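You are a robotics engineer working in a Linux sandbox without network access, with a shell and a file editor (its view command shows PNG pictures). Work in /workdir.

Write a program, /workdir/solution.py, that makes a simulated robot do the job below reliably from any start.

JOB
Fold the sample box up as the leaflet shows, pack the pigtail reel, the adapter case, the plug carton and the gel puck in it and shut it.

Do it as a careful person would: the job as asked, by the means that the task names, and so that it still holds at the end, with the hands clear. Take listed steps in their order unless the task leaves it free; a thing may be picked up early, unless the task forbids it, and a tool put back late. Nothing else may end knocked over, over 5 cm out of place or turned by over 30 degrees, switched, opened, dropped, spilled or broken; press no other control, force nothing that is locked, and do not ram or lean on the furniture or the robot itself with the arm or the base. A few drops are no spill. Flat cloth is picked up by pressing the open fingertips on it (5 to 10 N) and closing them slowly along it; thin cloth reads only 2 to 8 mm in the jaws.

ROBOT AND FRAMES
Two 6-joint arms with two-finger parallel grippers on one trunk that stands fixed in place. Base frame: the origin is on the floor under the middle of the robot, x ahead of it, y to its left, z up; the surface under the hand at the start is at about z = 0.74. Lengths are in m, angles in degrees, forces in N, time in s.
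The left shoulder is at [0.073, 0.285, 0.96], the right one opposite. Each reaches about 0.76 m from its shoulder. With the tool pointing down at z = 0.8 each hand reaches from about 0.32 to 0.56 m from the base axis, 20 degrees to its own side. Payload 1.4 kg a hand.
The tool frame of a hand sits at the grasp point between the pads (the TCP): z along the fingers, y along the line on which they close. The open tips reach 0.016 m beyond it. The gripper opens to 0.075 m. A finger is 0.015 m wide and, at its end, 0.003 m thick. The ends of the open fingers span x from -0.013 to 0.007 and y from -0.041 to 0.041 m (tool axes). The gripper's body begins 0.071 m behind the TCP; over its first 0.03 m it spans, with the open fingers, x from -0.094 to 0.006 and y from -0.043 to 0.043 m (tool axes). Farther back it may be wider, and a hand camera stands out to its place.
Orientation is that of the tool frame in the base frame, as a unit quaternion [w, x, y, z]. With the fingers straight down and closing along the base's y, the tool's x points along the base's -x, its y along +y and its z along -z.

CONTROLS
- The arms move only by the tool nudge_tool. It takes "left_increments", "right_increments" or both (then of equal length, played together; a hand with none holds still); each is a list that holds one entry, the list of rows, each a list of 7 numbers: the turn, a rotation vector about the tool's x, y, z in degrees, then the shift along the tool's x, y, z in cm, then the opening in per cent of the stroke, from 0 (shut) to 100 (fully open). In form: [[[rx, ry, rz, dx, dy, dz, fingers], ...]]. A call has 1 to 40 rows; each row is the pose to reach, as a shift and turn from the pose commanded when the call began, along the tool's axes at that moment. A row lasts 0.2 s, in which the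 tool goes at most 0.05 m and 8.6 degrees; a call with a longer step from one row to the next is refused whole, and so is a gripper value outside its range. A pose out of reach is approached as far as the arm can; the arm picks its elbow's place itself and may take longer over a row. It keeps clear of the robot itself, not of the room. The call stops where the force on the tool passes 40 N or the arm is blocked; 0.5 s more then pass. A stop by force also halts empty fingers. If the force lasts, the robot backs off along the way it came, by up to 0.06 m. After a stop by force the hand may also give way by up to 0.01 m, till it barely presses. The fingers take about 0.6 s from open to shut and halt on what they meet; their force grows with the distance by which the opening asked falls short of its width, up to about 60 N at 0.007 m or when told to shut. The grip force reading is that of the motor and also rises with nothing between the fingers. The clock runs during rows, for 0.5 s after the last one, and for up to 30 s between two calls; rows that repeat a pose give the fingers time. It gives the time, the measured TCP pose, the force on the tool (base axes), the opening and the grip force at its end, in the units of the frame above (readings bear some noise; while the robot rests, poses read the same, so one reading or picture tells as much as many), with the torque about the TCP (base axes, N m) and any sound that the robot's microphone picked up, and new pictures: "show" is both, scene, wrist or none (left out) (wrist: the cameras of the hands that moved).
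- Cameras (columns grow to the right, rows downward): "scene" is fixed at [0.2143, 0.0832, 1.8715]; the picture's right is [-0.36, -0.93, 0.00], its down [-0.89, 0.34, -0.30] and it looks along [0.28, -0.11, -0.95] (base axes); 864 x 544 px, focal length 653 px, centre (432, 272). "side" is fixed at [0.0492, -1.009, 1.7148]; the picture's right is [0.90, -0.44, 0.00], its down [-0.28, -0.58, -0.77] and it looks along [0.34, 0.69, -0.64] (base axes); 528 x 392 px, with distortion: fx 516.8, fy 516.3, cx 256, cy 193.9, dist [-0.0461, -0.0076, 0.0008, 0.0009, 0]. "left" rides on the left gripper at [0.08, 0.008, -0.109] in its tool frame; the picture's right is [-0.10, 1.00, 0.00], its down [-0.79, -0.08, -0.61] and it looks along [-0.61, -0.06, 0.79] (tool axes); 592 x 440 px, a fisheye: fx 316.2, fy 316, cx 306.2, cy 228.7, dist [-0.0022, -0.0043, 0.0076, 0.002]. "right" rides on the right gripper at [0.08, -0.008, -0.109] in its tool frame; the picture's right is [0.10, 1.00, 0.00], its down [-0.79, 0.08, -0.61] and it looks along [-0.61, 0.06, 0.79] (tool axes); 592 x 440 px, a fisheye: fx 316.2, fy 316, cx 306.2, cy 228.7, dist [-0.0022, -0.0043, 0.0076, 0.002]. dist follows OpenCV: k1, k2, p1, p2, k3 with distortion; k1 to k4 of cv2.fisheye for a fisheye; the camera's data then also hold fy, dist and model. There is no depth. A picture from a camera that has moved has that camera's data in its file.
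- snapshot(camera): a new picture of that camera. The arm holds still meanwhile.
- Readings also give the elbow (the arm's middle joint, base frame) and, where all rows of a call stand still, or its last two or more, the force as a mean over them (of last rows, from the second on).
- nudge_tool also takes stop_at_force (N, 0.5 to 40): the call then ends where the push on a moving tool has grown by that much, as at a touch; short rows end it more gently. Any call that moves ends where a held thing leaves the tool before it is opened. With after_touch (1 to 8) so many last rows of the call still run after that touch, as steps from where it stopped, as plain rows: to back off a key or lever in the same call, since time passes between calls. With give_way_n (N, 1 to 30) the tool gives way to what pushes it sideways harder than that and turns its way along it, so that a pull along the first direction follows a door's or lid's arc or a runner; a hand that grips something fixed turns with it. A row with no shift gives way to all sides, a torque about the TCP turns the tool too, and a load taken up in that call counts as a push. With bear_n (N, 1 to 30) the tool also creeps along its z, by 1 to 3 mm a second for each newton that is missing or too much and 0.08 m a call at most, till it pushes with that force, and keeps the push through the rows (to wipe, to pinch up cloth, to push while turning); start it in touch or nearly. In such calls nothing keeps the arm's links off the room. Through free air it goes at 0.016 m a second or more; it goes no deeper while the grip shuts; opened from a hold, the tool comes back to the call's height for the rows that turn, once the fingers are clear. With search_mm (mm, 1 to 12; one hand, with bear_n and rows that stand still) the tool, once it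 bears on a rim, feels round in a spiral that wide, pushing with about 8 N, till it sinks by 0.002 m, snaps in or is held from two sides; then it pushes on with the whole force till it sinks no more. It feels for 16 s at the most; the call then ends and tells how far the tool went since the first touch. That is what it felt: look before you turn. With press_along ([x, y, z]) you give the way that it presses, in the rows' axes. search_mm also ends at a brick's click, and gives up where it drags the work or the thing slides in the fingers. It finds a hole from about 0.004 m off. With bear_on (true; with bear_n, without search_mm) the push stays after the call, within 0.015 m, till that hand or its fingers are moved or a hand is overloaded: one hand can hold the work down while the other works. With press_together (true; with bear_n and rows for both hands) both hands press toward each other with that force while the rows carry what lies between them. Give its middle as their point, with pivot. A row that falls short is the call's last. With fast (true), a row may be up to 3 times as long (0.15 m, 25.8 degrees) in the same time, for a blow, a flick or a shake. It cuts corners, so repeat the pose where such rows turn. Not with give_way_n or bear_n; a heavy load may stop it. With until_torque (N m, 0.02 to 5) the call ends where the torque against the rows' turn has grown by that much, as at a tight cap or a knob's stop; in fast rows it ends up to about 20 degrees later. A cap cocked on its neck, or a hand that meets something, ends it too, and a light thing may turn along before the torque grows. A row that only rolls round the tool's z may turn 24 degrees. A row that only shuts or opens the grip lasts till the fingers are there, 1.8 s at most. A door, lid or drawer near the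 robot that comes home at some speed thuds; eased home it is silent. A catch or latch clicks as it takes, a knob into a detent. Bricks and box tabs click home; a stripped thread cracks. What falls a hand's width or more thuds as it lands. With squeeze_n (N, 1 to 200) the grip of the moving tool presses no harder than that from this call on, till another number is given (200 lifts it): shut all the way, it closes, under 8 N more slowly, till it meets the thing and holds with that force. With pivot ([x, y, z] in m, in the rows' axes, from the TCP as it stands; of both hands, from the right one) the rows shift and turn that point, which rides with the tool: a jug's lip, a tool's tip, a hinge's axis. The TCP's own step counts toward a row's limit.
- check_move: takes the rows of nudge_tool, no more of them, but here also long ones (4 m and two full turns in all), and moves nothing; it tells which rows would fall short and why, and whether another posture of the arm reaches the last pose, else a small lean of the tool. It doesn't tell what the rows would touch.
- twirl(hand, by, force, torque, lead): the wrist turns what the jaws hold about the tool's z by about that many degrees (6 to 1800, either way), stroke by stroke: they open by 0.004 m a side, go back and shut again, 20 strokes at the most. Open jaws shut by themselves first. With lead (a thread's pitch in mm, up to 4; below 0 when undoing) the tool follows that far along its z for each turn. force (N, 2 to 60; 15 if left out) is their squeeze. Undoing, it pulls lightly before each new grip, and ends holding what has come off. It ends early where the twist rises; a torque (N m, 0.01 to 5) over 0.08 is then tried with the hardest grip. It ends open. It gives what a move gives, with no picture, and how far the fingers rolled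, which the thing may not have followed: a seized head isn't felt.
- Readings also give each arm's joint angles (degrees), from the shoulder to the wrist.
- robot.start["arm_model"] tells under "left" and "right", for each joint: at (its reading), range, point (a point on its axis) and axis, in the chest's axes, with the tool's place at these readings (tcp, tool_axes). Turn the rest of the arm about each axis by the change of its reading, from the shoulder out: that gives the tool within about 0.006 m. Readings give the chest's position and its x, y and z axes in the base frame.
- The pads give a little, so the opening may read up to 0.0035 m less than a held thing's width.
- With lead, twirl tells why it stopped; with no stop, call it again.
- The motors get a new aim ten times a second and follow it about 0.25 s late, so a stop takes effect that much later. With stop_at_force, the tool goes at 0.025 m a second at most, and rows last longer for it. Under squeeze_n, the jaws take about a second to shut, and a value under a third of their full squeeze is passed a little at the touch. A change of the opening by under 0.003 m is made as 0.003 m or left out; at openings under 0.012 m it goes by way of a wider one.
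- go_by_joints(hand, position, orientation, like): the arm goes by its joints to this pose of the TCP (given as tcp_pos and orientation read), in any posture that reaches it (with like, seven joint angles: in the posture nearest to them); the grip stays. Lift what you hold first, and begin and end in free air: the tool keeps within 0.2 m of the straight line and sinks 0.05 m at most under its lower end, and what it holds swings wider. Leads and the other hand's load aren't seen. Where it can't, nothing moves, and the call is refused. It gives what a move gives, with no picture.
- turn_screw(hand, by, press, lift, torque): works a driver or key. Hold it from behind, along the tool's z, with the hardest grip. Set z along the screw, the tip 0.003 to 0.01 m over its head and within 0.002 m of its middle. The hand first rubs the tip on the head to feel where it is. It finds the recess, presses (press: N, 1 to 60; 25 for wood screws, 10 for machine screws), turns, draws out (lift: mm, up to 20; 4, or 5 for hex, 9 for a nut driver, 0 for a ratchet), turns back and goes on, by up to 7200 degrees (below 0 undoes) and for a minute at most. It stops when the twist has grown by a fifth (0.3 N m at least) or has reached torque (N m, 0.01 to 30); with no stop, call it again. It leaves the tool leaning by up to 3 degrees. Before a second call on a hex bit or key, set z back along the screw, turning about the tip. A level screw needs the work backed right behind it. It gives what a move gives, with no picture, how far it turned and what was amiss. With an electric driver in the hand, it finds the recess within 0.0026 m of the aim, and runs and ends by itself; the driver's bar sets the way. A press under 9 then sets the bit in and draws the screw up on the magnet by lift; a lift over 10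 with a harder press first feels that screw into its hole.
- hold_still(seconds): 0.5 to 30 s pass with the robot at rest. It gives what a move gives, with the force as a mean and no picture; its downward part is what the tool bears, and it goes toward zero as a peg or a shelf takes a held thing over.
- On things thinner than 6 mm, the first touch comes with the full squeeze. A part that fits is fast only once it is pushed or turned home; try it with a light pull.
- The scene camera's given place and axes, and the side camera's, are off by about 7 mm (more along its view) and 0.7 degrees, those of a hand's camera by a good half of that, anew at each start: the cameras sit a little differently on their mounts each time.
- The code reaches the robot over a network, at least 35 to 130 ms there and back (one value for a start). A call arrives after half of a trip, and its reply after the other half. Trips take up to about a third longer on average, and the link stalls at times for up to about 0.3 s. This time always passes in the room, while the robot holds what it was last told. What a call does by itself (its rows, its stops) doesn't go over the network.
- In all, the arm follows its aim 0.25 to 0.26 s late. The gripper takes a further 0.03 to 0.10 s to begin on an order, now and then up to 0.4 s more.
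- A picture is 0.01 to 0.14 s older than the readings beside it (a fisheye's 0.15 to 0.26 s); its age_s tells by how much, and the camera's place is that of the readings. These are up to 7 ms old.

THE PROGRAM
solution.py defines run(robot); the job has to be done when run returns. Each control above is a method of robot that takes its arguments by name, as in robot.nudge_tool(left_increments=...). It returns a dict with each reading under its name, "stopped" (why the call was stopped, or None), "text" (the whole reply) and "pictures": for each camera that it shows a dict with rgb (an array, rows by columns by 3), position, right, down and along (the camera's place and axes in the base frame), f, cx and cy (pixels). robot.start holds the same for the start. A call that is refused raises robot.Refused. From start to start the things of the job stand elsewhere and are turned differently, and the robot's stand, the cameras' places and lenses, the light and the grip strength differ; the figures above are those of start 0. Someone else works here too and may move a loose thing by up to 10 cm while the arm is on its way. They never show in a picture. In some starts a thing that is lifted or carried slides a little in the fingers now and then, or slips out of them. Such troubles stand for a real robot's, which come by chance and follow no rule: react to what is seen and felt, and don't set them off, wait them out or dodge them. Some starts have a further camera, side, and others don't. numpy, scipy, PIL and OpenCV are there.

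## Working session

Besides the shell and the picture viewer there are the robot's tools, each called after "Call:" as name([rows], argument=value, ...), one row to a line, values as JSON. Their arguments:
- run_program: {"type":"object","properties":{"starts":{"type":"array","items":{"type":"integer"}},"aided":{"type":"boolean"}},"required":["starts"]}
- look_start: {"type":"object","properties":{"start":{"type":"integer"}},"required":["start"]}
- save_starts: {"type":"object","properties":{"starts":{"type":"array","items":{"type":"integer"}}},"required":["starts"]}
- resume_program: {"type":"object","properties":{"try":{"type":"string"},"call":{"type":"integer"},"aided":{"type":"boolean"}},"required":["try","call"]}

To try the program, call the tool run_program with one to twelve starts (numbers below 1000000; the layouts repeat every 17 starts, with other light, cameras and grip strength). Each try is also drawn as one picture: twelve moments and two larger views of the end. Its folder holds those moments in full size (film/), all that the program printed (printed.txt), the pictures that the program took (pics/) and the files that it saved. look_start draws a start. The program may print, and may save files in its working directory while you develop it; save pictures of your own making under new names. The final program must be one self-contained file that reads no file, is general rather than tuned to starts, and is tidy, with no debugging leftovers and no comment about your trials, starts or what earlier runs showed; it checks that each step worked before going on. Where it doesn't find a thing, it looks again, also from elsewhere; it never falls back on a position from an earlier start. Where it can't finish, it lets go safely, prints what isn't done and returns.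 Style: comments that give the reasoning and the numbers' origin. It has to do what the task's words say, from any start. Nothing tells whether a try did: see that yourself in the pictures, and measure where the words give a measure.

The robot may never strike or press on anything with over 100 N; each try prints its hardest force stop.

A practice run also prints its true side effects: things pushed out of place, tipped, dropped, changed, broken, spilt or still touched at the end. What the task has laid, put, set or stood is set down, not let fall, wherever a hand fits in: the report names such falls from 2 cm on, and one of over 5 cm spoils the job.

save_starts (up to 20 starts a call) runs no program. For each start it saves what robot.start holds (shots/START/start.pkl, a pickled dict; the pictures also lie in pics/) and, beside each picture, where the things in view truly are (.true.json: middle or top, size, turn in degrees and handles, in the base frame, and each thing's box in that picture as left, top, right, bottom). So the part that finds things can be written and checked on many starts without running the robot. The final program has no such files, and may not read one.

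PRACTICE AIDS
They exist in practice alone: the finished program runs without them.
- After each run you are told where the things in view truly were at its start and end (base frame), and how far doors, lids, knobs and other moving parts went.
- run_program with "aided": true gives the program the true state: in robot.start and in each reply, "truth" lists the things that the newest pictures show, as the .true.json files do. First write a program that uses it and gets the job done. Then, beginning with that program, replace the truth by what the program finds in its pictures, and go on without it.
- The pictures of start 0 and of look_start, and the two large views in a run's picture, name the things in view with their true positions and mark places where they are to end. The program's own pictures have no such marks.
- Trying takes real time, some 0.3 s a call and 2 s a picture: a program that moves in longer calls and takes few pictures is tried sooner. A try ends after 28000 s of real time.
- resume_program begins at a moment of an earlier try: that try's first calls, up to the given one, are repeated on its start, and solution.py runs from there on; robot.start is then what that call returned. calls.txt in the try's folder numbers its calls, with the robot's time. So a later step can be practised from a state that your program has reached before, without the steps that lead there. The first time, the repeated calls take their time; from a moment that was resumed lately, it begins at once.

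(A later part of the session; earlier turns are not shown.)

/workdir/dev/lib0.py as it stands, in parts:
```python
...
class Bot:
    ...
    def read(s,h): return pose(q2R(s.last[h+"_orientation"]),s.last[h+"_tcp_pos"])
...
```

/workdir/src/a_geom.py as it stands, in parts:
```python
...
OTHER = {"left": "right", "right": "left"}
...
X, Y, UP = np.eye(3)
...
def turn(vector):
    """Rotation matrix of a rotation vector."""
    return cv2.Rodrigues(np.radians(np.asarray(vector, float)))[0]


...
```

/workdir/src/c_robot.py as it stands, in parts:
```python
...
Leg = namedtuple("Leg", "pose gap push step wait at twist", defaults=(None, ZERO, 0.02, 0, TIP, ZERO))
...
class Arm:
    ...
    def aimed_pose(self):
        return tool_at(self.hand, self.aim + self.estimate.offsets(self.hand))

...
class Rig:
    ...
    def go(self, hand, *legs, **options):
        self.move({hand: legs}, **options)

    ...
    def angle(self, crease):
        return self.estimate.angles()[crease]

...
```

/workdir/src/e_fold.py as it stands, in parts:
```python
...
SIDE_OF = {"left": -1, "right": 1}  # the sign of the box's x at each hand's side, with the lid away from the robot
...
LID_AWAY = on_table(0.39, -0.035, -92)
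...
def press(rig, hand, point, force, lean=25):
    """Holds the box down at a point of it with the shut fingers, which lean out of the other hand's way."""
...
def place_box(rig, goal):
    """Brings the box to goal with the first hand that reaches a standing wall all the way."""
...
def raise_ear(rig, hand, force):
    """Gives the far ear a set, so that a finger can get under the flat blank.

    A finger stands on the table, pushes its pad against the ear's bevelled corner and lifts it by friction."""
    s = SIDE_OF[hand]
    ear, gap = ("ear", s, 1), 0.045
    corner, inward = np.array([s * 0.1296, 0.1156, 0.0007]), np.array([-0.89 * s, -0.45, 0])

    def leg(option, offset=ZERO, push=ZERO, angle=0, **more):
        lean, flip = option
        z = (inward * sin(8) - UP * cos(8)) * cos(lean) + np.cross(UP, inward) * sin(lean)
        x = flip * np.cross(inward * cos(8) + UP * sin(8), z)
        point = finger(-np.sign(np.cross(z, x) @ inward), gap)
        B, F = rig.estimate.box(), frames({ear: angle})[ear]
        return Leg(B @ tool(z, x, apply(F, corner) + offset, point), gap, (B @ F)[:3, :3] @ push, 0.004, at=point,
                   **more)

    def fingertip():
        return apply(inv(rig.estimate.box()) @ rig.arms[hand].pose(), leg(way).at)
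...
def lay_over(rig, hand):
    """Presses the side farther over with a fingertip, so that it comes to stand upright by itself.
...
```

```bash
cd /workdir && sed -n 420,790p src/e_fold.py
```

```text
    if rig.angle("front") < 22:
        take_front(rig, G)
    else:
        pinch(rig, "left", "front", G, 0.065)
    crease_over(rig, "left", "front", top, bending(rig, G, "front", 0.15))
    follow_grip(rig, "left", "front", G)
    unhand(rig, "left", 0.065, 0.04)


def curl_front(rig):
    """Of two creases in a row only one ever yields, since it grows softer as it does.

    The fingertips lie on the narrow top strip, so that the top crease is the one; the grip is light, so
    that a card taken too deep slides out as far as it must."""
    def angles(roll):
        return {"front": np.interp(roll, (0, 20), (51, 45)), "top": roll}

    def leg(roll, torque):
        """A push straight down on the top crease keeps that torque off the front wall's foot."""
        T = rig.place_of("inner", angles(roll)) @ G
        return turning(T, rig.place_of("top", angles(roll)), "top", torque, 1 + 15 * torque)

    top = 92
    place_box(rig, LID_RIGHT)
    G = plan_pinch("left", [rig.place_of("inner", angles(roll)) for roll in (0, top / 2, top)],
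                   (0, -0.1225), Y, range(-20, 21, 5))
    pinch(rig, "left", "top", G, 0.052)
    crease_over(rig, "left", "top", top, leg, squeeze_n=25, sliding=True)
    rig.estimate.expect("front", 45, 8)
    follow_grip(rig, "left", "inner", G)
    unhand(rig, "left", 0.052, 0.04)


def from_front(rig, tilt, outer, width, push=(0, 0), **more):
    """The left hand's leg with its outer fingertip at a point of the box and the inner one `width` from it.

    The hand leans out over the front wall by `tilt`, and the fingers push inward and upward."""
    B, z = rig.estimate.box(), Y * sin(tilt) - UP * cos(tilt)
    T = B @ tool(z, X, outer + width / 2 * np.cross(X, z))
    return Leg(T, width, B[:3, :3] @ np.array([0, *push]), 0.008)._replace(**more)


def astride_front(rig, tilt, width, height, push=(0, 0), front=90, clear=0.0, **more):
    """The outer fingertip is on the front wall, at a height over its foot."""
    outer = apply(frames({"front": front})["front"], [0, -0.0765 - height, -clear])
    return from_front(rig, tilt, outer, width, push, **more)


# Tilt, width, height and push that keep the outer fingertip in one place and the inner one 33 mm down the
# inner wall, while first the top crease and then the inner one fold over the ears. The pushes are the creases' own.
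ROLL = ((56, STROKE, 0.025, (6, -1)), (55, 0.056, 0.024, (5, -1)), (45, 0.054, 0.023, (4, -4)),
        (33, 0.049, 0.022, (3, -6)), (23, 0.044, 0.021, (2, -8)), (13, 0.04, 0.018, (2, -9)),
        (4, 0.033, 0.015, (3, -7)), (-2, 0.026, 0.014, (4, -3)))


def roll_front(rig):
    """With the jaws wide open, clear of the inner wall's edge, one finger first stands the front wall up."""
    def before():
        return astride_front(rig, 56, STROKE, 0.034, front=min(60, rig.angle("front")), clear=0.012).pose

    place_box(rig, LID_RIGHT)
    press(rig, "right", (0, 0.06), 22, 35)
    travel(rig, "left", before(), STROKE)
    home_in(rig, "left", before, 0.004)
    rig.go("left", astride_front(rig, 56, STROKE, 0.034, (3, 2), front=65))
    for stage in ROLL:
        rig.go("left", astride_front(rig, *stage, wait=2), sliding=True, squeeze_n=25)
        rig.note(f"roll {stage[0]}", "left")
    if rig.arms["left"].pose()[2, 3] - rig.arms["left"].aimed_pose()[2, 3] > 0.014:
        raise Trouble("the inner wall doesn't get past the ears")
    seat_tabs(rig)
    let_up(rig, "right")


def seat_tabs(rig):
    """The tabs scrape over the base to their slots and click in when the wall is drawn down.

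    A finger that drags down on the wall would jam the tabs on the way, so the hand rolls to lift it instead."""
    def squeeze(tilt, width, height, force, down=1, wait=4):
        leg = astride_front(rig, tilt, width, height, (2, -down), gap=0, wait=wait)
        rig.go("left", leg, sliding=True, squeeze_n=force)

    clicks = rig.clicks
    for height in (0.014, 0.022, 0.028):
        squeeze(2, 0.018, height, 40)
        squeeze(6, 0.012, height, 40)
        squeeze(6, 0.01, height, 200, wait=8)
        squeeze(-2, 0.01, height, 30)
        rig.note("squeezed", "left")
        if rig.arms["left"].gap_read < 0.006:
            raise Trouble("the inner wall has slipped from the fingers")
        for down in (1, 11, 16, 20, 24):
            squeeze(0, 0.01, height, 10, down, 3)
            if rig.clicks >= clicks + 2:
                break
        rig.note(f"dragged {down}", "left")
        rig.go("left", astride_front(rig, 0, 0.01, 0.012, gap=0), astride_front(rig, 0, 0.01, 0.012, gap=0.03, wait=2),
               sliding=True)
        if rig.clicks >= clicks + 2:
            break
    else:
        raise Trouble("the tabs haven't clicked into their slots")
    for crease, angle in LOCKED.items():
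        rig.estimate.expect(crease, angle, 1)
    rig.estimate.box_touched()
    unhand(rig, "left", 0.035)


# The creases' angles once the tabs are in.
LOCKED = {"front": 89.5, "top": 82, "inner": 98, ("side", -1): 89, ("side", 1): 89, ("ear", -1, -1): 90,
          ("ear", 1, -1): 90}


# ---------------------------------------------------------------- steps 6 and 7: back wall, wings and flap

def raise_back(rig):
    """The tray is tipped over the back wall, which stays flat on the table, as far as the arm reaches."""
    def tipped(angle):
        return rig.estimate.box() @ about(PANELS["back"][1], -angle * X)

    def leg(angle, torque):
        return turning(tipped(angle) @ grip, rig.estimate.box(), "back", -torque, 1 + 10 * torque)

    top = 86
    place_box(rig, LID_RIGHT)
    park(rig, "left")
    G = take_wall(rig, "right", "front", [tipped(a) for a in (0, 45, top)])
    grip = frames(rig.estimate.angles())["front"] @ G
    rig.estimate.expect("back", 0, 1)
    crease_over(rig, "right", "back", top, leg, back_to=0)
    follow_grip(rig, "right", "front", G)
    rig.estimate.expect("back", 36, 6)
    unhand(rig, "right", 0.025)


def leaning(x, y, yaw, tilt):
    """A place of the box with its back lifted off the table."""
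    return on_table(x, y, yaw) @ about(-0.078 * Y, tilt * X)


# How the left hand offers each wing to the right one, whose wrist then has room for the whole fold.
OFFERED = {-1: leaning(0.42, 0.02, 130, 12), 1: leaning(0.46, -0.01, 152, 16)}


def fold_wing(rig, s):
    """The right hand takes the wing from its far end, where its body passes over the lid."""
    wing, top = ("wing", s), 150

    def grip(slant):
        return tool(-Y * cos(slant) - s * X * sin(slant), -s * X, np.array([0.116 * s, 0.231, CARD / 2]))

    def leg(angle, torque):
        P = rig.place_of(wing, {wing: angle})
        return turning(P @ G, P, wing, torque, 0)

    G = grip(easiest("right", range(10, 31, 5), cost=lambda slant: -slant / 4, poses_of=lambda slant: [
        rig.place_of(wing, {wing: a}) @ grip(slant) for a in np.linspace(rig.angle(wing), top, 7)]))
    pinch(rig, "right", wing, G, 0.022)
    crease_over(rig, "right", wing, top, leg)
    check_card(rig, "right")
    unhand(rig, "right", 0.06)


def fold_flap(rig):
    """The flap is left springy, since only its rub on the front wall holds the lid shut."""
    def place(angle):
        """Towards the end the arm has to bear the lid down a little."""
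        return rig.place_of("flap", {"flap": angle, "back": rig.angle("back") - np.interp(angle, (50, top), (0, 10))})

    def leg(angle, torque):
        return turning(place(angle) @ G, place(angle), "flap", torque, 0)

    top = 100
    G = plan_pinch("right", [place(a) for a in np.linspace(rig.angle("flap"), top, 4)], (0, 0.279), -Y)
    pinch(rig, "right", "flap", G, 0.024)
    crease_over(rig, "right", "flap", top, leg)
    check_card(rig, "right")
    unhand(rig, "right", 0.025)


def wing_done(rig, s):
    return rig.angle(("wing", s)) > 80


def flap_done(rig):
    return rig.angle("flap") > 42


def fold_lid_edges(rig):
    """The left hand holds the box by its front wall all the while, and leaves it ready for packing."""
    def offer(B):
        rig.go("left", Leg(B @ grip, push=-3 * UP, step=0.008))
        check_card(rig, "left")
        rig.estimate.put_box(rig.arms["left"].pose() @ inv(grip), 4, 2, lying=False)
        for crease in ("back", "lid"):
            rig.estimate.expect(crease, rig.angle(crease), 3)
        rig.look("left")

    park(rig, "right")
    G = take_wall(rig, "left", "front", [rig.estimate.box(), *OFFERED.values(), LID_RAISED, PACKING])
    grip = frames(rig.estimate.angles())["front"] @ G
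    try:
        for s in (-1, 1):
            if not wing_done(rig, s):
                offer(OFFERED[s])
                fold_wing(rig, s)
        if not flap_done(rig):
            offer(LID_RAISED)
            fold_flap(rig)
    except Trouble:
        let_go(rig, ["right"])
        rig.go("left", Leg(LID_RAISED @ grip, step=0.008))
        raise
    finally:
        park(rig, "right")
    offer(LID_RAISED)
    bring(rig, "left", "front", G, PACKING)
    unhand(rig, "left", 0.025)


# ---------------------------------------------------------------- step 8: the lid

def rise(rig):
    """The angle by which the lid stands open."""
    return 180 - rig.angle("back") - rig.angle("lid")


def from_behind(rig, tilt, upper, gap, push=ZERO, **more):
    """The right hand's leg with its upper fingertip at a point of the box, leaning back by `tilt`.

    The flatter the hand lies, the more it has to point away from the robot for the wrist's sake."""
    B, R = rig.estimate.box(), turn(-np.interp(tilt, (35, 70), (8, 40)) * UP)
    z = turn(np.interp(tilt, (35, 70), (8, 0)) * Y) @ R @ (-Y * sin(tilt) - UP * cos(tilt))
    T = B @ tool(z, R @ X, upper, finger(1, gap))
    return Leg(T, gap, B[:3, :3] @ push, 0.012, at=finger(1, gap))._replace(**more)


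def under_lid(rig, back, lid, tilt, gap=0.0, force=0.0, along=0.055, clear=0.0, **more):
    """The upper fingertip pushes on the lid's outside, so far along from its hinge."""
    F = frames({"back": back, "lid": lid})["lid"]
    return from_behind(rig, tilt, apply(F, [0, 0.1213 + along, -0.001 - clear]), gap, force * F[:3, 2], **more)


def brace(rig, force=0.0, clear=0.0, height=0.034, **more):
    """The right hand's shut fingers back the box up."""
    return from_behind(rig, 35, np.array([0, 0.083 + clear, height]), 0, -force * Y, **more)


def cradle(rig, rising, flap, push=(0, 0), clear=0.0, back=86, **more):
    """The left hand has the lid's front corner between its fingertips, one on the lid, one 26 mm down the flap."""
    F, tilt = frames({"back": back, "lid": 180 - back - rising, "flap": flap}), np.clip(56 - rising, 10, 35)
    outer, normal = apply(F["flap"], [0, 0.2905, -clear]), F["lid"][:3, 2]
    width = (apply(F["lid"], [0, 0.26, -clear]) - outer) @ normal / ((Y * cos(tilt) + UP * sin(tilt)) @ normal)
    return from_front(rig, tilt, outer, width, push, step=0.006)._replace(**more)


def on_lid(rig, rising, tilt, width, push=(0, 0), **more):
    """The left hand's inner fingertip bears on the lid, 20 mm from its front edge."""
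    inner = apply(frames({"back": 86, "lid": 94 - rising})["lid"], [0, 0.2445, 0])
    return from_front(rig, tilt, inner - width * (Y * cos(tilt) + UP * sin(tilt)), width, push, **more)


def swing_lid(rig):
    """The right hand brings the lid over until its wings have slid in behind the sides.

    The left one holds the front wall down, and then only backs it up, out of the flap's way."""
    back, lid = rig.angle("back"), rig.angle("lid")
    park(rig, "right")
    G = take_wall(rig, "left", "front", way_to(rig, LID_RAISED))
    bring(rig, "left", "front", G, LID_RAISED)
    rig.go("left", Leg(rig.arms["left"].aimed_pose(), push=-6 * UP))
    rig.look("left")
    if back + lid < 60:
        travel(rig, "right", under_lid(rig, back, lid, 70, along=0.17, clear=0.03).pose, 0)
        rig.go("right", under_lid(rig, back, lid, 70, along=0.1, clear=0.015),
               under_lid(rig, back + 12, lid, 70, along=0.075, clear=0.006), under_lid(rig, 62, lid + 2, 68, 0, 1.5),
               under_lid(rig, 75, lid + 5, 66, 0.01, 2))
    else:
        travel(rig, "right", under_lid(rig, back, lid, 66, clear=0.04).pose, 0)
        rig.go("right", under_lid(rig, back, lid, 66))
    rig.go("right", under_lid(rig, 91, max(10, lid - 10), 63, 0.025, 3), under_lid(rig, 92, 26, 56, 0.04, 4))
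    rig.note("lid up", "right")
    rig.go("left", astride_front(rig, 0, 0.01, 0.022, gap=0), astride_front(rig, 0, 0.03, 0.03, (3, 0), wait=1),
           astride_front(rig, 25, 0.033, 0.033, (3, 0)), astride_front(rig, 55, 0.035, 0.036, (3, 0)),
           astride_front(rig, 55, 0.018, 0.036, (3, 0)), sliding=True)
    for lid, tilt, gap in ((40, 48, 0.05), (50, 42, 0.055), (58, 37, 0.058), (65, 33, 0.06)):
        rig.go("right", under_lid(rig, 91, lid, tilt, gap, 4, wait=1), sliding=True)
        rig.note(f"lid {lid}", "right")
    rig.go("right", under_lid(rig, 90, 63, 34, 0.06, 2), sliding=True)
    rig.go("left", astride_front(rig, 55, 0.018, 0.036, clear=0.045), astride_front(rig, 45, 0.03, 0.1, clear=0.045),
           sliding=True)
    rig.estimate.expect("back", 89, 3)
    rig.estimate.expect("lid", 66, 5)
    rig.estimate.box_touched(4, 2)
    rig.look("left", each("lid", 35, 85))


def tuck_flap(rig):
    """The left hand folds the flap in past the front wall and lowers the lid, while the right one backs the box up."""
    def near():
        return cradle(rig, rise(rig), rig.angle("flap"), clear=0.008, back=rig.angle("back"))

    def backed(leg, force):
        rig.move({"left": [leg._replace(wait=2)], "right": [brace(rig, force, wait=2)]}, sliding=True)
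        rig.note("tuck", "left", "right")

    rig.go("left", near()._replace(pose=shift(0.02 * UP) @ near().pose, step=0.015), near())
    home_in(rig, "left", lambda: near().pose)
    flap = rig.angle("flap")
    rig.go("left", cradle(rig, rise(rig), flap + 8, (1, -1), back=rig.angle("back")), cradle(rig, 22, flap + 10, (1, -2)),
           sliding=True)
    away = shift(0.02 * UP + 0.03 * rig.estimate.box()[:3, 1]) @ rig.arms["right"].aimed_pose()
    rig.go("right", Leg(rig.arms["right"].aimed_pose()), Leg(away), brace(rig, 0, 0.02, 0.07), brace(rig, 0, 0.01),
           brace(rig, 1), sliding=True)
    backed(cradle(rig, 22, 80, (2.5, -2)), 1.5)
    backed(cradle(rig, 22, 100, (4, -1.5)), 3)
    for crease, angle, spread in (("back", 86, 3), ("lid", 72, 4), ("flap", 100, 10)):
        rig.estimate.expect(crease, angle, spread)
    rig.estimate.box_touched(4, 2)
    rig.look("left")
    # The flap's edge clears the front wall from 97 degrees on, and is behind it from a rise of 13 degrees down.
    backed(cradle(rig, 21, 110, (4, -1.5)), 3)
    backed(cradle(rig, 15, 108, (4, -2)), 3)
    # The hand rolls, so that the outer fingertip stays 12 mm over the front wall and can't hook into it.
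    backed(on_lid(rig, 10, 24, 0.026, (3, -3)), 3)
    backed(on_lid(rig, 6, 6, 0.027, (1, -4)), 1)
    backed(on_lid(rig, 2, -12, 0.028, (0, -4)), 0)
    rig.move({"left": [on_lid(rig, 2, -12, 0.028), on_lid(rig, 22, 0, 0.028)],
              "right": [brace(rig, 0, 0.01), brace(rig, 0, 0.04, 0.06)]}, sliding=True)
    for crease, angle in (("back", 86), ("lid", 88), ("flap", 88)):
        rig.estimate.expect(crease, angle, 3)
    rig.estimate.box_touched(4, 2)
    rig.look("left", each("lid", 44, 94))


def press_lid(rig):
    """Presses harder and harder until the lid lies level with the walls, where the flap stands on the base."""
    park(rig, "right")
    travel(rig, "left", on_lid(rig, rise(rig) + 12, 8, 0).pose, 0)
    home_in(rig, "left", lambda: on_lid(rig, rise(rig) + 12, 8, 0).pose, 0.004)
    for down in (4, 6, 9, 12):
        leg = on_lid(rig, 0, 8, 0, (0, -down), wait=3)
        rig.go("left", leg)
        if rig.arms["left"].pose()[2, 3] < leg.pose[2, 3] - 0.001:
            break
    rig.call("hold_still", seconds=4)
    rig.note(f"shut {down}", "left")
    sunk = rig.arms["left"].pose()[2, 3] < leg.pose[2, 3] + 0.005
    rig.go("left", on_lid(rig, 0, 8, 0), on_lid(rig, 15, 8, 0))
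    if not sunk:
        raise Trouble("the lid won't go down")
    for crease, angle in (("back", 86), ("lid", 94), ("flap", 85)):
        rig.estimate.expect(crease, angle, 1.5)


def shut_lid(rig):
    """Takes the lid on from wherever it stands; below 13 degrees only a tucked flap can be holding it."""
    if rise(rig) > 55:
        swing_lid(rig)
    elif rise(rig) > 13:
        travel(rig, "right", brace(rig, 0, 0.02, 0.07).pose, 0)
        travel(rig, "left", shift(0.03 * UP) @ cradle(rig, rise(rig), rig.angle("flap"), clear=0.008).pose)
    if rise(rig) > 13:
        tuck_flap(rig)
    if rise(rig) > 13:
        raise Trouble("the flap hasn't stayed in")
    press_lid(rig)
```

```bash
cd /workdir && cat src/f_main.py; cat dev/h.py; cat summ lgf mk
```

```text
# ---------------------------------------------------------------- the job

def clear_table(rig):
    pics = survey(rig, known=False)
    mat = find_mat(pics, [rig.estimate.camera(pic) for pic in pics])
    spot(rig, rig.items)
    for _ in range(12):
        in_the_way = [item for item in rig.items if not is_aside(rig, item)]
        if not in_the_way:
            break
        try:
            set_aside(rig, max(in_the_way, key=lambda item: abs(item.pose[1, 3])), mat)
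        except Trouble as trouble:
            print(f"While clearing the table: {trouble}.")
            let_go(rig)
            spot(rig, rig.items)
    else:
        raise Trouble("the items can't be moved out of the way")
    survey(rig)


def lay_out(rig):
    until(rig, "laying the blank straight", lambda: slide_blank(rig, LID_AWAY), lambda: is_at(rig, LID_AWAY), tries=8)


def sides_up(rig):
    for hand in ("right", "left"):
        side, ear = ("side", SIDE_OF[hand]), ("ear", SIDE_OF[hand], 1)
        until(rig, "folding a side up", lambda: fold_side(rig, hand), lambda: rig.angle(side) > 60,
              each(side, 0, 100), each(ear, 0, 60))


def ears_in(rig):
    for hand in HANDS:
        ears = [("ear", SIDE_OF[hand], end) for end in (-1, 1)]
        until(rig, "folding the ears in", lambda: fold_ears(rig, hand), lambda: min(map(rig.angle, ears)) > 70,
              each(("side", SIDE_OF[hand]), 60, 105), *[each(ear, -40, 110) for ear in ears])


def front_up(rig):
    until(rig, "folding the front wall up", lambda: raise_front(rig), lambda: rig.angle("front") > 38,
          each("front", 0, 80))


def front_curled(rig):
    bent = [{"front": front, "top": top} for front in range(15, 71, 5) for top in range(0, 81, 10)]
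    until(rig, "creasing the front wall's top", lambda: curl_front(rig),
          lambda: rig.angle("top") + rig.angle("inner") > 35, bent)


def front_rolled(rig):
    for _ in range(4):
        try:
            roll_front(rig)
            survey(rig)
            return
        except Trouble as trouble:
            print(f"While rolling the front wall over: {trouble}.")
            let_go(rig)
            survey(rig, [{"front": front, "top": 55, "inner": inner} for front in range(30, 91, 6)
                         for inner in range(0, 121, 15)])
    raise Trouble("rolling the front wall over hasn't worked")


def back_up(rig):
    until(rig, "folding the back wall up", lambda: raise_back(rig), lambda: rig.angle("back") > 22, each("back", 0, 60))


def edges_in(rig):
    until(rig, "folding the wings and the flap in", lambda: fold_lid_edges(rig),
          lambda: wing_done(rig, -1) and wing_done(rig, 1) and flap_done(rig),
          each("back", 15, 60), each(("wing", -1), 0, 110), each(("wing", 1), 0, 110), each("flap", 0, 80))


def pack_items(rig):
    for _ in range(12):
        loose = [item for item in rig.items if item.packed is None]
        if not loose:
            check_packed(rig, survey(rig))
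            if all(item.packed is not None for item in rig.items):
                return
            continue
        try:
            if not is_at(rig, PACKING):
                place_box(rig, PACKING)
            pack(rig, min(loose, key=lambda item: (own_hand(item), item.pose[0, 3])))
        except Trouble as trouble:
            print(f"While packing: {trouble}.")
            let_go(rig)
            survey(rig)
            spot(rig, loose)
            for item in loose:
                item.packed = in_box(rig, item)
    raise Trouble("packing hasn't worked")


def lid_shut(rig):
    ajar = [{"back": back, "lid": lid, "flap": 60} for back in range(30, 91, 10) for lid in range(0, 81, 10)]
    tucked = [{"back": 86, "lid": lid, "flap": 88} for lid in range(82, 95, 2)]
    until(rig, "shutting the lid", lambda: shut_lid(rig), lambda: rise(rig) < 5, ajar + tucked, tries=6)


STEPS = (("the table cleared", clear_table), ("the blank laid out", lay_out), ("the sides up", sides_up),
         ("the ears in", ears_in), ("the front wall up", front_up), ("its top creased", front_curled),
         ("the front wall rolled over", front_rolled), ("the back wall up", back_up),
         ("the wings and the flap in", edges_in), ("the items packed", pack_items), ("the lid shut", lid_shut))


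def run(robot):
    rig = Rig(robot)
    for k, (_, step) in enumerate(STEPS):
        try:
            step(rig)
        except Trouble as trouble:
            let_go(rig)
            stand_back(rig)
            print(f"Giving up: {trouble}. Not done: {', '.join(name for name, _ in STEPS[k:])}.")
            return
    print("The box is folded, packed and shut.")


# ---- development harness
import os, pickle, traceback
np.set_printoptions(precision=3, suppress=True, linewidth=220)
_LOG = open("log.txt", "a")
def log(*a): _LOG.write(" ".join(str(x) for x in a) + "\n"); _LOG.flush()
NAMES = {"left front ear": ("ear", -1, -1), "left back ear": ("ear", -1, 1), "right front ear": ("ear", 1, -1), "right back ear": ("ear", 1, 1), "left side": ("side", -1), "right side": ("side", 1), "front wall": "front", "wall top": "top", "inner wall": "inner", "back wall": "back", "lid": "lid", "lid flap": "flap", "left lid wing": ("wing", -1), "right lid wing": ("wing", 1)}
def short(n): return n if isinstance(n, str) else n[0][0].upper() + "".join("+" if s > 0 else "-" for s in n[1:])
PEEK = True
_print = print
def print(*a): log('>>>>>', *a); _print(*a)
def blobs(hand, q):
    S, E, F, W, N, T = links(hand, q); out = N[:, 0] * -1
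    caps = [(E, F, .035), (F, W, .03), (W, W + .06 * out, .036), (W, apply(T, [-.044, 0, -.1]), .035),
            (apply(T, [-.07, .03, -.088]), apply(T, [-.018, .03, -.088]), .024), (apply(T, [-.07, -.03, -.088]), apply(T, [-.018, -.03, -.088]), .024),
            (apply(T, [0, 0, -.13]), apply(T, [.085, 0, -.112]), .016), (apply(T, [-.03, 0, -.06]), apply(T, [0, 0, 0]), .014)]
    return np.array([[*(a + (b - a) * t), r] for a, b, r in caps for t in np.linspace(0, 1, 6)])
def clearance(ql, qr):
    a, b = blobs("left", ql), blobs("right", qr)
    d = np.linalg.norm(a[:, None, :3] - b[None, :, :3], axis=2) - a[:, None, 3] - b[None, :, 3]
    i, j = np.unravel_index(d.argmin(), d.shape)
    return d.min() * 1000, "fnmhrrcg"[i // 6] + "fnmhrrcg"[j // 6]
_row = Arm.row
def row(self, q, *a):
    self.trace = getattr(self, "trace", []) + [q]; return _row(self, q, *a)
Arm.row = row
class DevRig(Rig):
    def move(self, legs, *a, **k):
        first = {h: arm.true_joints() for h, arm in self.arms.items()}
        for arm in self.arms.values(): arm.trace = []
        try: super().move(legs, *a, **k)
        finally:
            tr = {h: [first[h]] + arm.trace for h, arm in self.arms.items()}; n = max(map(len, tr.values()))
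            if np.linalg.norm(tool_at("left", tr["left"][-1])[:3, 3] - tool_at("right", tr["right"][-1])[:3, 3]) < .35 or n > 10:
                c = min(clearance(*[tr[h][min(i, len(tr[h]) - 1)] for h in HANDS]) for i in range(n - 1, -1, -2))
                if c[0] < 35: log(f"[{self.n}] near {c[0]:.0f}{c[1]}", traceback.extract_stack()[-3].name, traceback.extract_stack()[-2].name)
    n = 0; clicks = 0; true = None; tbox = None; shots = None
    def call(self, control, **a):
        r = super().call(control, **a); self.n += 1
        if self.true is None: self.true = {}
        for t in r.get("truth", []):
            if "now" in t: self.true[NAMES[t["name"][11:]]] = t["now"]
            elif t["name"] == "sample box": self.tbox = t
            elif "centre" in t: self.true[t["name"]] = t
        extra = [l for l in r["text"].split("\n") if l and not l.startswith(("left_", "right_", "time", "chest", "left joints", "right joints", "taken", "stops so far"))]
        if extra or r.get("stopped"): log(f"[{self.n}] !!", r.get("stopped"), [e[:200] for e in extra])
        return r
    def fresh(self, n, v):
        self.last = getattr(self, "last", {}); old = self.last.get(n, (0, 0)); self.last[n] = v
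        return old != v
    def state(self):
        A = self.estimate.angles(); B = self.estimate.box(); t = self.tbox; s = ""
        if t: s = f"box {t['centre'][0]:.3f} {t['centre'][1]:.3f} {(t['centre'][2]-.741)*1000:.0f} y{t['yaw']:.0f} t{t['tilt']} e{np.round((apply(B,[0,0,.001])-t['centre'])*1000).astype(int)}{wrap(yaw_of(B)-t['yaw']):.0f} "
        else: s = f"box {B[:3,3]} {yaw_of(B):.0f} "
        return s + " ".join(f"{short(n)}={self.true.get(n, np.nan):.0f}/{A[n]:.0f}" for n in A if self.fresh(n, (round(self.true.get(n, 0) / 3), round(A[n] / 3))))
    def hand_state(self, h):
        a = self.arms[h]; B = inv(self.estimate.box()); T = B @ a.pose()
        return f"{h[0]} tip{np.round(apply(T,TIP)*1000).astype(int)} miss{np.round((apply(T,TIP)-apply(B@a.aimed_pose(),TIP))*1000).astype(int)}{np.round(turn_of(T@inv(B@a.aimed_pose()))).astype(int)} g{a.gap_read*1000:.1f}/{self.reply[h+'_finger_force']:.0f} F{np.round(B[:3,:3]@self.reply[h+'_contact_force']).astype(int)}"
    def picture(self, camera, settle=True):
        p = super().picture(camera, settle)
        pickle.dump((p, self.estimate.__dict__, self.true, self.tbox), open(f"p{self.n:03d}.pkl", "wb"))
        return p
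    def look(self, camera, *d):
        p = super().look(camera, *d)
        log(f"[{self.n}] look {camera} {'%d/%d' % self.estimate.agreement(p)}", self.hand_state(camera) if camera in HANDS else "", self.state())
        return p
    def note(self, msg, *hands, pics=(), item=None):
        if self.tbox and hands and PEEK: self.picture(hands[0], False)
        extra = ["%d/%d" % self.estimate.agreement(p) for p in pics]
        if item is not None or "put down" in msg or "moved" in msg:
            item = item or next(i for i in self.items if i.name in msg); t = self.true.get(item.name)
            if t: extra += [t["centre"], t["yaw"], t["tilt"], "err", np.round((item.pose[:2, 3] - t["centre"][:2]) * 1000)]
        log(f"[{self.n}] {msg}:", *extra, *[self.hand_state(h) for h in hands], self.state())
    def mark(self, name):
        self.call("hold_still", seconds=.5)
        st = {k: v for k, v in self.__dict__.items() if k not in ("robot", "arms", "estimate", "items")}; st["_items"] = [{k: v for k, v in i.__dict__.items() if k != "colour"} for i in self.items]
        pickle.dump((st, self.estimate.__dict__, {h: {k: v for k, v in a.__dict__.items() if k != "estimate"} for h, a in self.arms.items()}), open(f"ck_{name}.pkl", "wb"))
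        log(f"=== mark {name} call {self.n} t={self.reply['time']:.0f}")
def stages(robot, fs):
    if robot.start["time"] > 1:
        d, name = open("/workdir/resume.txt").read().split()
        st, e, arms = pickle.load(open(f"/workdir/runs/{d}/ck_{name}.pkl", "rb"))
        rig = DevRig.__new__(DevRig); rig.__dict__.update(st); rig.robot = robot; rig.estimate = Estimate(); rig.estimate.__dict__.update(e); rig.arms = {}; rig.last = {}; rig.robot = robot; rig.items = make_items(); rig.rests = st.get("rests", {})
        for i, d in zip(rig.items, st["_items"]): i.__dict__.update(d)
        for h in HANDS:
            a = rig.arms[h] = Arm.__new__(Arm); a.lag = LAG; a.adrift = False; a.load = np.zeros(6); a.__dict__.update(arms[h]); a.estimate = rig.estimate; a.push = np.r_[a.push, 0, 0, 0][:6]
        fs = fs[[n for n, _ in fs].index(name) + 1:]
    else: rig = DevRig(robot)
    try:
        for n, f in fs: f(rig); rig.mark(n)
    except Exception:
        log(traceback.format_exc()[-900:])
def use_truth(rig):
    t = rig.tbox; rig.estimate.put_box(on_table(*t["centre"][:2], t["yaw"]), 4, 1.5)
    for n in Estimate.CREASE: rig.estimate.expect(n, rig.true.get(n, 0), 2 if abs(rig.true.get(n, 0)) > 2 else .3)
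def moments(rig, hand, creases):
    t = rig.tbox; B = on_table(*t["centre"][:2], t["yaw"]); F = frames(rig.true_angles()); r = rig.reply
    f, m, p = -np.array(r[hand + "_contact_force"]), -np.array(r[hand + "_wrist_torque"]), rig.arms[hand].pose()[:3, 3]
    return " ".join(f"M{short(c)}={((m + np.cross(p - apply(B @ F[c], PANELS[c][1]), f)) @ ((B @ F[c])[:3, :3] @ PANELS[c][2])):.2f}" for c in creases)
DevRig.true_angles = lambda self: {n: self.true.get(n, 0) for n in Estimate.CREASE}

STAGES = [(f.__name__, f) for _, f in STEPS]
def run(robot): stages(robot, STAGES)
#!/bin/bash
# summ N : troubles and last mark of the last N runs
for d in $(ls -d /workdir/runs/*|tail -$1); do echo "## $(basename $d) $(grep '=== mark' $d/log.txt | tail -1 | cut -c10-)"
awk '{ if (match($0,/^\[[0-9]+\]/)) n=substr($0,1,RLENGTH); if ($0 ~ /^=== mark/) m=$3; if ($0 ~ /^>>>>>|Error|Trouble:|has moved/) print m, n, substr($0,1,120); else if ($0 ~ /!!|\] near / && $0 !~ /held thing left|heard: click|again False/) print m, substr($0,1,150); if ($0 ~ /\] lack/) k++ } END {print "lack lines", k}' $d/log.txt | head -${2:-14}; done
#!/bin/bash
# lgf FROM TO [N-th last run]: log lines between calls, short
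d=$(ls -d /workdir/runs/*|tail -${3:-1}|head -1)
awk -v a=$1 -v b=$2 '{ if (match($0,/^\[[0-9]+\]/)) n=substr($0,2,RLENGTH-2)+0; if (n>=a && n<=b) print }' $d/log.txt | sed -E 's/box [0-9. -]+ y-?[0-9]+ t0 //' | cut -c1-${4:-180}
#!/bin/bash
cd /workdir; cat src/[a-f]_*.py dev/h.py ${1:+dev/$1.py} > solution.py; python3 -m py_compile solution.py
```

```bash
cd /workdir && python3 - <<'E'
import re
p='src/e_fold.py'; s=open(p).read()
s=s.replace('''    s = SIDE_OF[hand]
    place_box(rig, LID_AWAY)
    press(rig, OTHER[hand], (-0.04 * s, 0), 16, 29)
    for _ in range(2):
        if rig.angle(("side", s)) < 81 and max(rig.angle(("ear", s, end)) for end in (-1, 1)) < 55:
            lay_over(rig, hand)
''','''    """The side lifts the box against the hand that holds it down, so that one presses lightly until the ears' turn."""
    s = SIDE_OF[hand]
    place_box(rig, LID_AWAY)
    press(rig, OTHER[hand], (-0.04 * s, 0), 9, 29)
    for _ in range(2):
        if rig.angle(("side", s)) < 81 and max(rig.angle(("ear", s, end)) for end in (-1, 1)) < 55:
            lay_over(rig, hand)
    rig.go(OTHER[hand], Leg(rig.arms[OTHER[hand]].aimed_pose(), push=-16 * UP))
''')
open(p,'w').write(s)
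E
grep -n "mark" runs/072_start5/log.txt; awk '/mark front_curled/,/mark back_up/' runs/072_start5/log.txt | sed -E 's/box [0-9. -]+ y-?[0-9]+ t0 //' | cut -c1-200 | head -70
```

```text
7:=== mark clear_table call 55 t=89
24:=== mark lay_out call 114 t=157
87:=== mark sides_up call 263 t=333
340:=== mark ears_in call 572 t=710
387:=== mark front_up call 615 t=779
406:=== mark front_curled call 635 t=809
459:=== mark front_rolled call 688 t=867
483:=== mark back_up call 712 t=903
613:=== mark edges_in call 838 t=1088
720:=== mark pack_items call 941 t=1249
776:    for n, f in fs: f(rig); rig.mark(n)
=== mark front_curled call 635 t=809
[636] !! None ['stops so far: 3, the hardest at 40 N']
[637] !! None ['stops so far: 3, the hardest at 40 N']
[638] look right 106/4 r tip[ 3 60 26] miss[ 5 -4 -4][ 0 -1  0] g0.0/43 F[-1  0  1] e[ 0  9 -1]1 
[639] !! None ['stops so far: 3, the hardest at 40 N']
[640] !! None ['stops so far: 3, the hardest at 40 N']
[641] look right 119/5 r tip[ 9 61 27] miss[ 8  2 -6][ 0 -2  0] g0.0/42 F[ 0  0 -1] e[ 0  9 -1]1 
[642] !! None ['stops so far: 3, the hardest at 40 N']
[643] !! None ['stops so far: 3, the hardest at 40 N']
[644] look right 107/3 r tip[ 0 57 34] miss[-1 -2  0][0 0 0] g0.0/42 F[ 0  0 -1] e[ 0  9 -1]1 
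[645] !! None ['stops so far: 3, the hardest at 40 N']
[646] !! None ['stops so far: 3, the hardest at 40 N']
[647] !! None ['stops so far: 3, the hardest at 40 N']
[648] look left 139/0 l tip[ -7 -95  49] miss[-2 -1  2][0 1 0] g74.6/0 F[ 0 -1  0] e[0 9 0]1 
[649] !! None ['stops so far: 3, the hardest at 40 N']
[650] !! None ['stops so far: 3, the hardest at 40 N']
[651] look left 142/0 l tip[  3 -89  48] miss[3 0 0][ 0 -1  0] g74.6/0 F[0 0 0] e[0 9 0]1 
[652] !! None ['stops so far: 3, the hardest at 40 N']
[653] !! None ['stops so far: 3, the hardest at 40 N']
[654] roll 56: l tip[  3 -56  57] miss[2 1 0][ 0 -1  0] g74.7/1 F[ 0 -5  1] e[ 0 10  0]1 front=90/45 top=46/49 E+-=96/83 E--=97/82
[655] !! None ['stops so far: 3, the hardest at 40 N']
[656] roll 55: l tip[  0 -60  49] miss[0 2 0][0 0 0] g55.8/1 F[ 3 -5  2] e[ 0 10  0]1 front=92/45 top=49/49 inner=2/0 E+-=100/83 E--=100/82
[657] !! None ['stops so far: 3, the hardest at 40 N']
[658] roll 45: l tip[ -1 -57  49] miss[-1  2  6][1 0 0] g53.0/0 F[ 0 -4  2] e[ 0 10  0]1 top=50/49 inner=9/0
[659] !! None ['stops so far: 3, the hardest at 40 N']
[660] roll 33: l tip[ -1 -56  44] miss[-1  1  7][1 0 0] g49.0/1 F[ 1 -4  5] e[ 0 10  0]1 top=63/49 inner=12/0 S+=83/81 E+-=103/83 S-=83/81 E--=103/82 E-+=77/77
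[661] !! None ['stops so far: 3, the hardest at 40 N']
[662] roll 23: l tip[ -1 -57  37] miss[-1  1  6][ 1 -1  0] g44.0/0 F[ 2 -4 10] e[ 0 10  0]1 front=91/45 top=69/49 inner=22/0 S+=86/81 S-=86/81
[663] !! None ['stops so far: 3, the hardest at 40 N']
[664] roll 13: l tip[  0 -56  35] miss[ 0  3 11][ 2 -1  0] g40.0/0 F[ 0 -4 13] e[ 0 10  0]1 inner=32/0
[665] !! None ['stops so far: 3, the hardest at 40 N']
[666] roll 4: l tip[  2 -57  18] miss[2 4 1][ 1 -1  0] g33.4/3 F[ 2 -4  7] e[ 0 10  0]1 top=98/49 inner=36/0 S+=90/81 E+-=91/83 S-=90/81 E--=91/82 E-+=80/77
[667] !! stopped in row 3 (left hand): the held thing left the tool; the commanded pose is now the measured one ['stops so far: 3, the hardest at 40 N', 'stopped in row 3 (left hand): the held thing l
[667] !! again False: e[ 0 10 -1]1 inner=51/0
[668] !! None ['stops so far: 3, the hardest at 40 N']
[669] roll -2: l tip[  2 -60  17] miss[2 5 2][ 2 -1  0] g25.6/5 F[ 2 -6  3] e[ 0 10  0]1 
[670] !! None ['stops so far: 3, the hardest at 40 N']
[671] !! None ['stops so far: 3, the hardest at 40 N']
[672] !! None ['stops so far: 3, the hardest at 40 N']
[673] !! None ['stops so far: 3, the hardest at 40 N']
[674] squeezed: l tip[  1 -69  18] miss[1 4 3][ 1 -1  0] g8.8/26 F[ 2 -4  1] e[ 0 10  0]1 top=72/49 inner=108/0 S+=88/81 S-=88/81 E-+=80/77
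[675] !! None ['stops so far: 3, the hardest at 40 N']
[676] !! None ['stops so far: 3, the hardest at 40 N']
[677] !! None ['heard: click, click', 'stops so far: 3, the hardest at 40 N']
[678] dragged 16: l tip[  1 -70  16] miss[1 3 1][1 0 0] g9.1/13 F[-1 -1 12] e[ 0 10  0]1 top=80/49 inner=100/0 S+=89/81 S-=89/81 E-+=80/77
[679] !! None ['stops so far: 3, the hardest at 40 N']
[680] !! None ['stops so far: 3, the hardest at 40 N']
[681] !! None ['stops so far: 3, the hardest at 40 N']
[682] !! None ['stops so far: 3, the hardest at 40 N']
[683] !! None ['stops so far: 3, the hardest at 40 N']
[685] !! None ['stops so far: 3, the hardest at 40 N']
[687] survey: 356/3 273/0 359/0 e[ 0 10 -1]1 front=90/90 top=79/82 inner=100/98 S+=89/89 E+-=90/90 S-=89/89 E--=90/90 E-+=76/77
[688] !! None ['stops so far: 3, the hardest at 40 N']
=== mark front_rolled call 688 t=867
[689] !! None ['stops so far: 3, the hardest at 40 N']
[690] !! None ['stops so far: 3, the hardest at 40 N']
[691] look right 176/1 r tip[ 12 -71  57] miss[ 7  0 -3][ 1 -1  0] g35.4/0 F[3 3 1] e[ 0 10 -1]1 
[692] !! None ['stops so far: 3, the hardest at 40 N']
[693] !! None ['stops so far: 3, the hardest at 40 N']
[694] look right 159/0 r tip[  7 -77  58] miss[ 1 -4 -1][0 0 0] g35.4/0 F[ 0 -1 -1] e[ 0 10 -1]1 
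[695] !! None ['stops so far: 3, the hardest at 40 N']
[696] !! None ['stops so far: 3, the hardest at 40 N']
[697] look right 179/0 r tip[ 10 -70  57] miss[ 4  3 -2][ 1 -1  0] g35.4/0 F[0 1 0] e[ 0  9 -1]1 
[698] !! None ['stops so far: 3, the hardest at 40 N']
[698] lack right [-0.5 -2.1  1.1 -0.8 -1.2 -0.6] [-0.5 -2.1  1.1 -2.  -1.2 -0.5]
[699] !! None ['stops so far: 3, the hardest at 40 N']
[700] !! None ['stops so far: 3, the hardest at 40 N']
[701] pinched: r tip[ -1 -73  23] miss[-1  0 -1][0 0 0] g8.6/55 F[0 0 4] e[ 0  9 -1]1 inner=101/98 E-+=76/77
[702] !! None ['stops so far: 3, the hardest at 40 N']
[703] !! None ['stops so far: 3, the hardest at 40 N']
```

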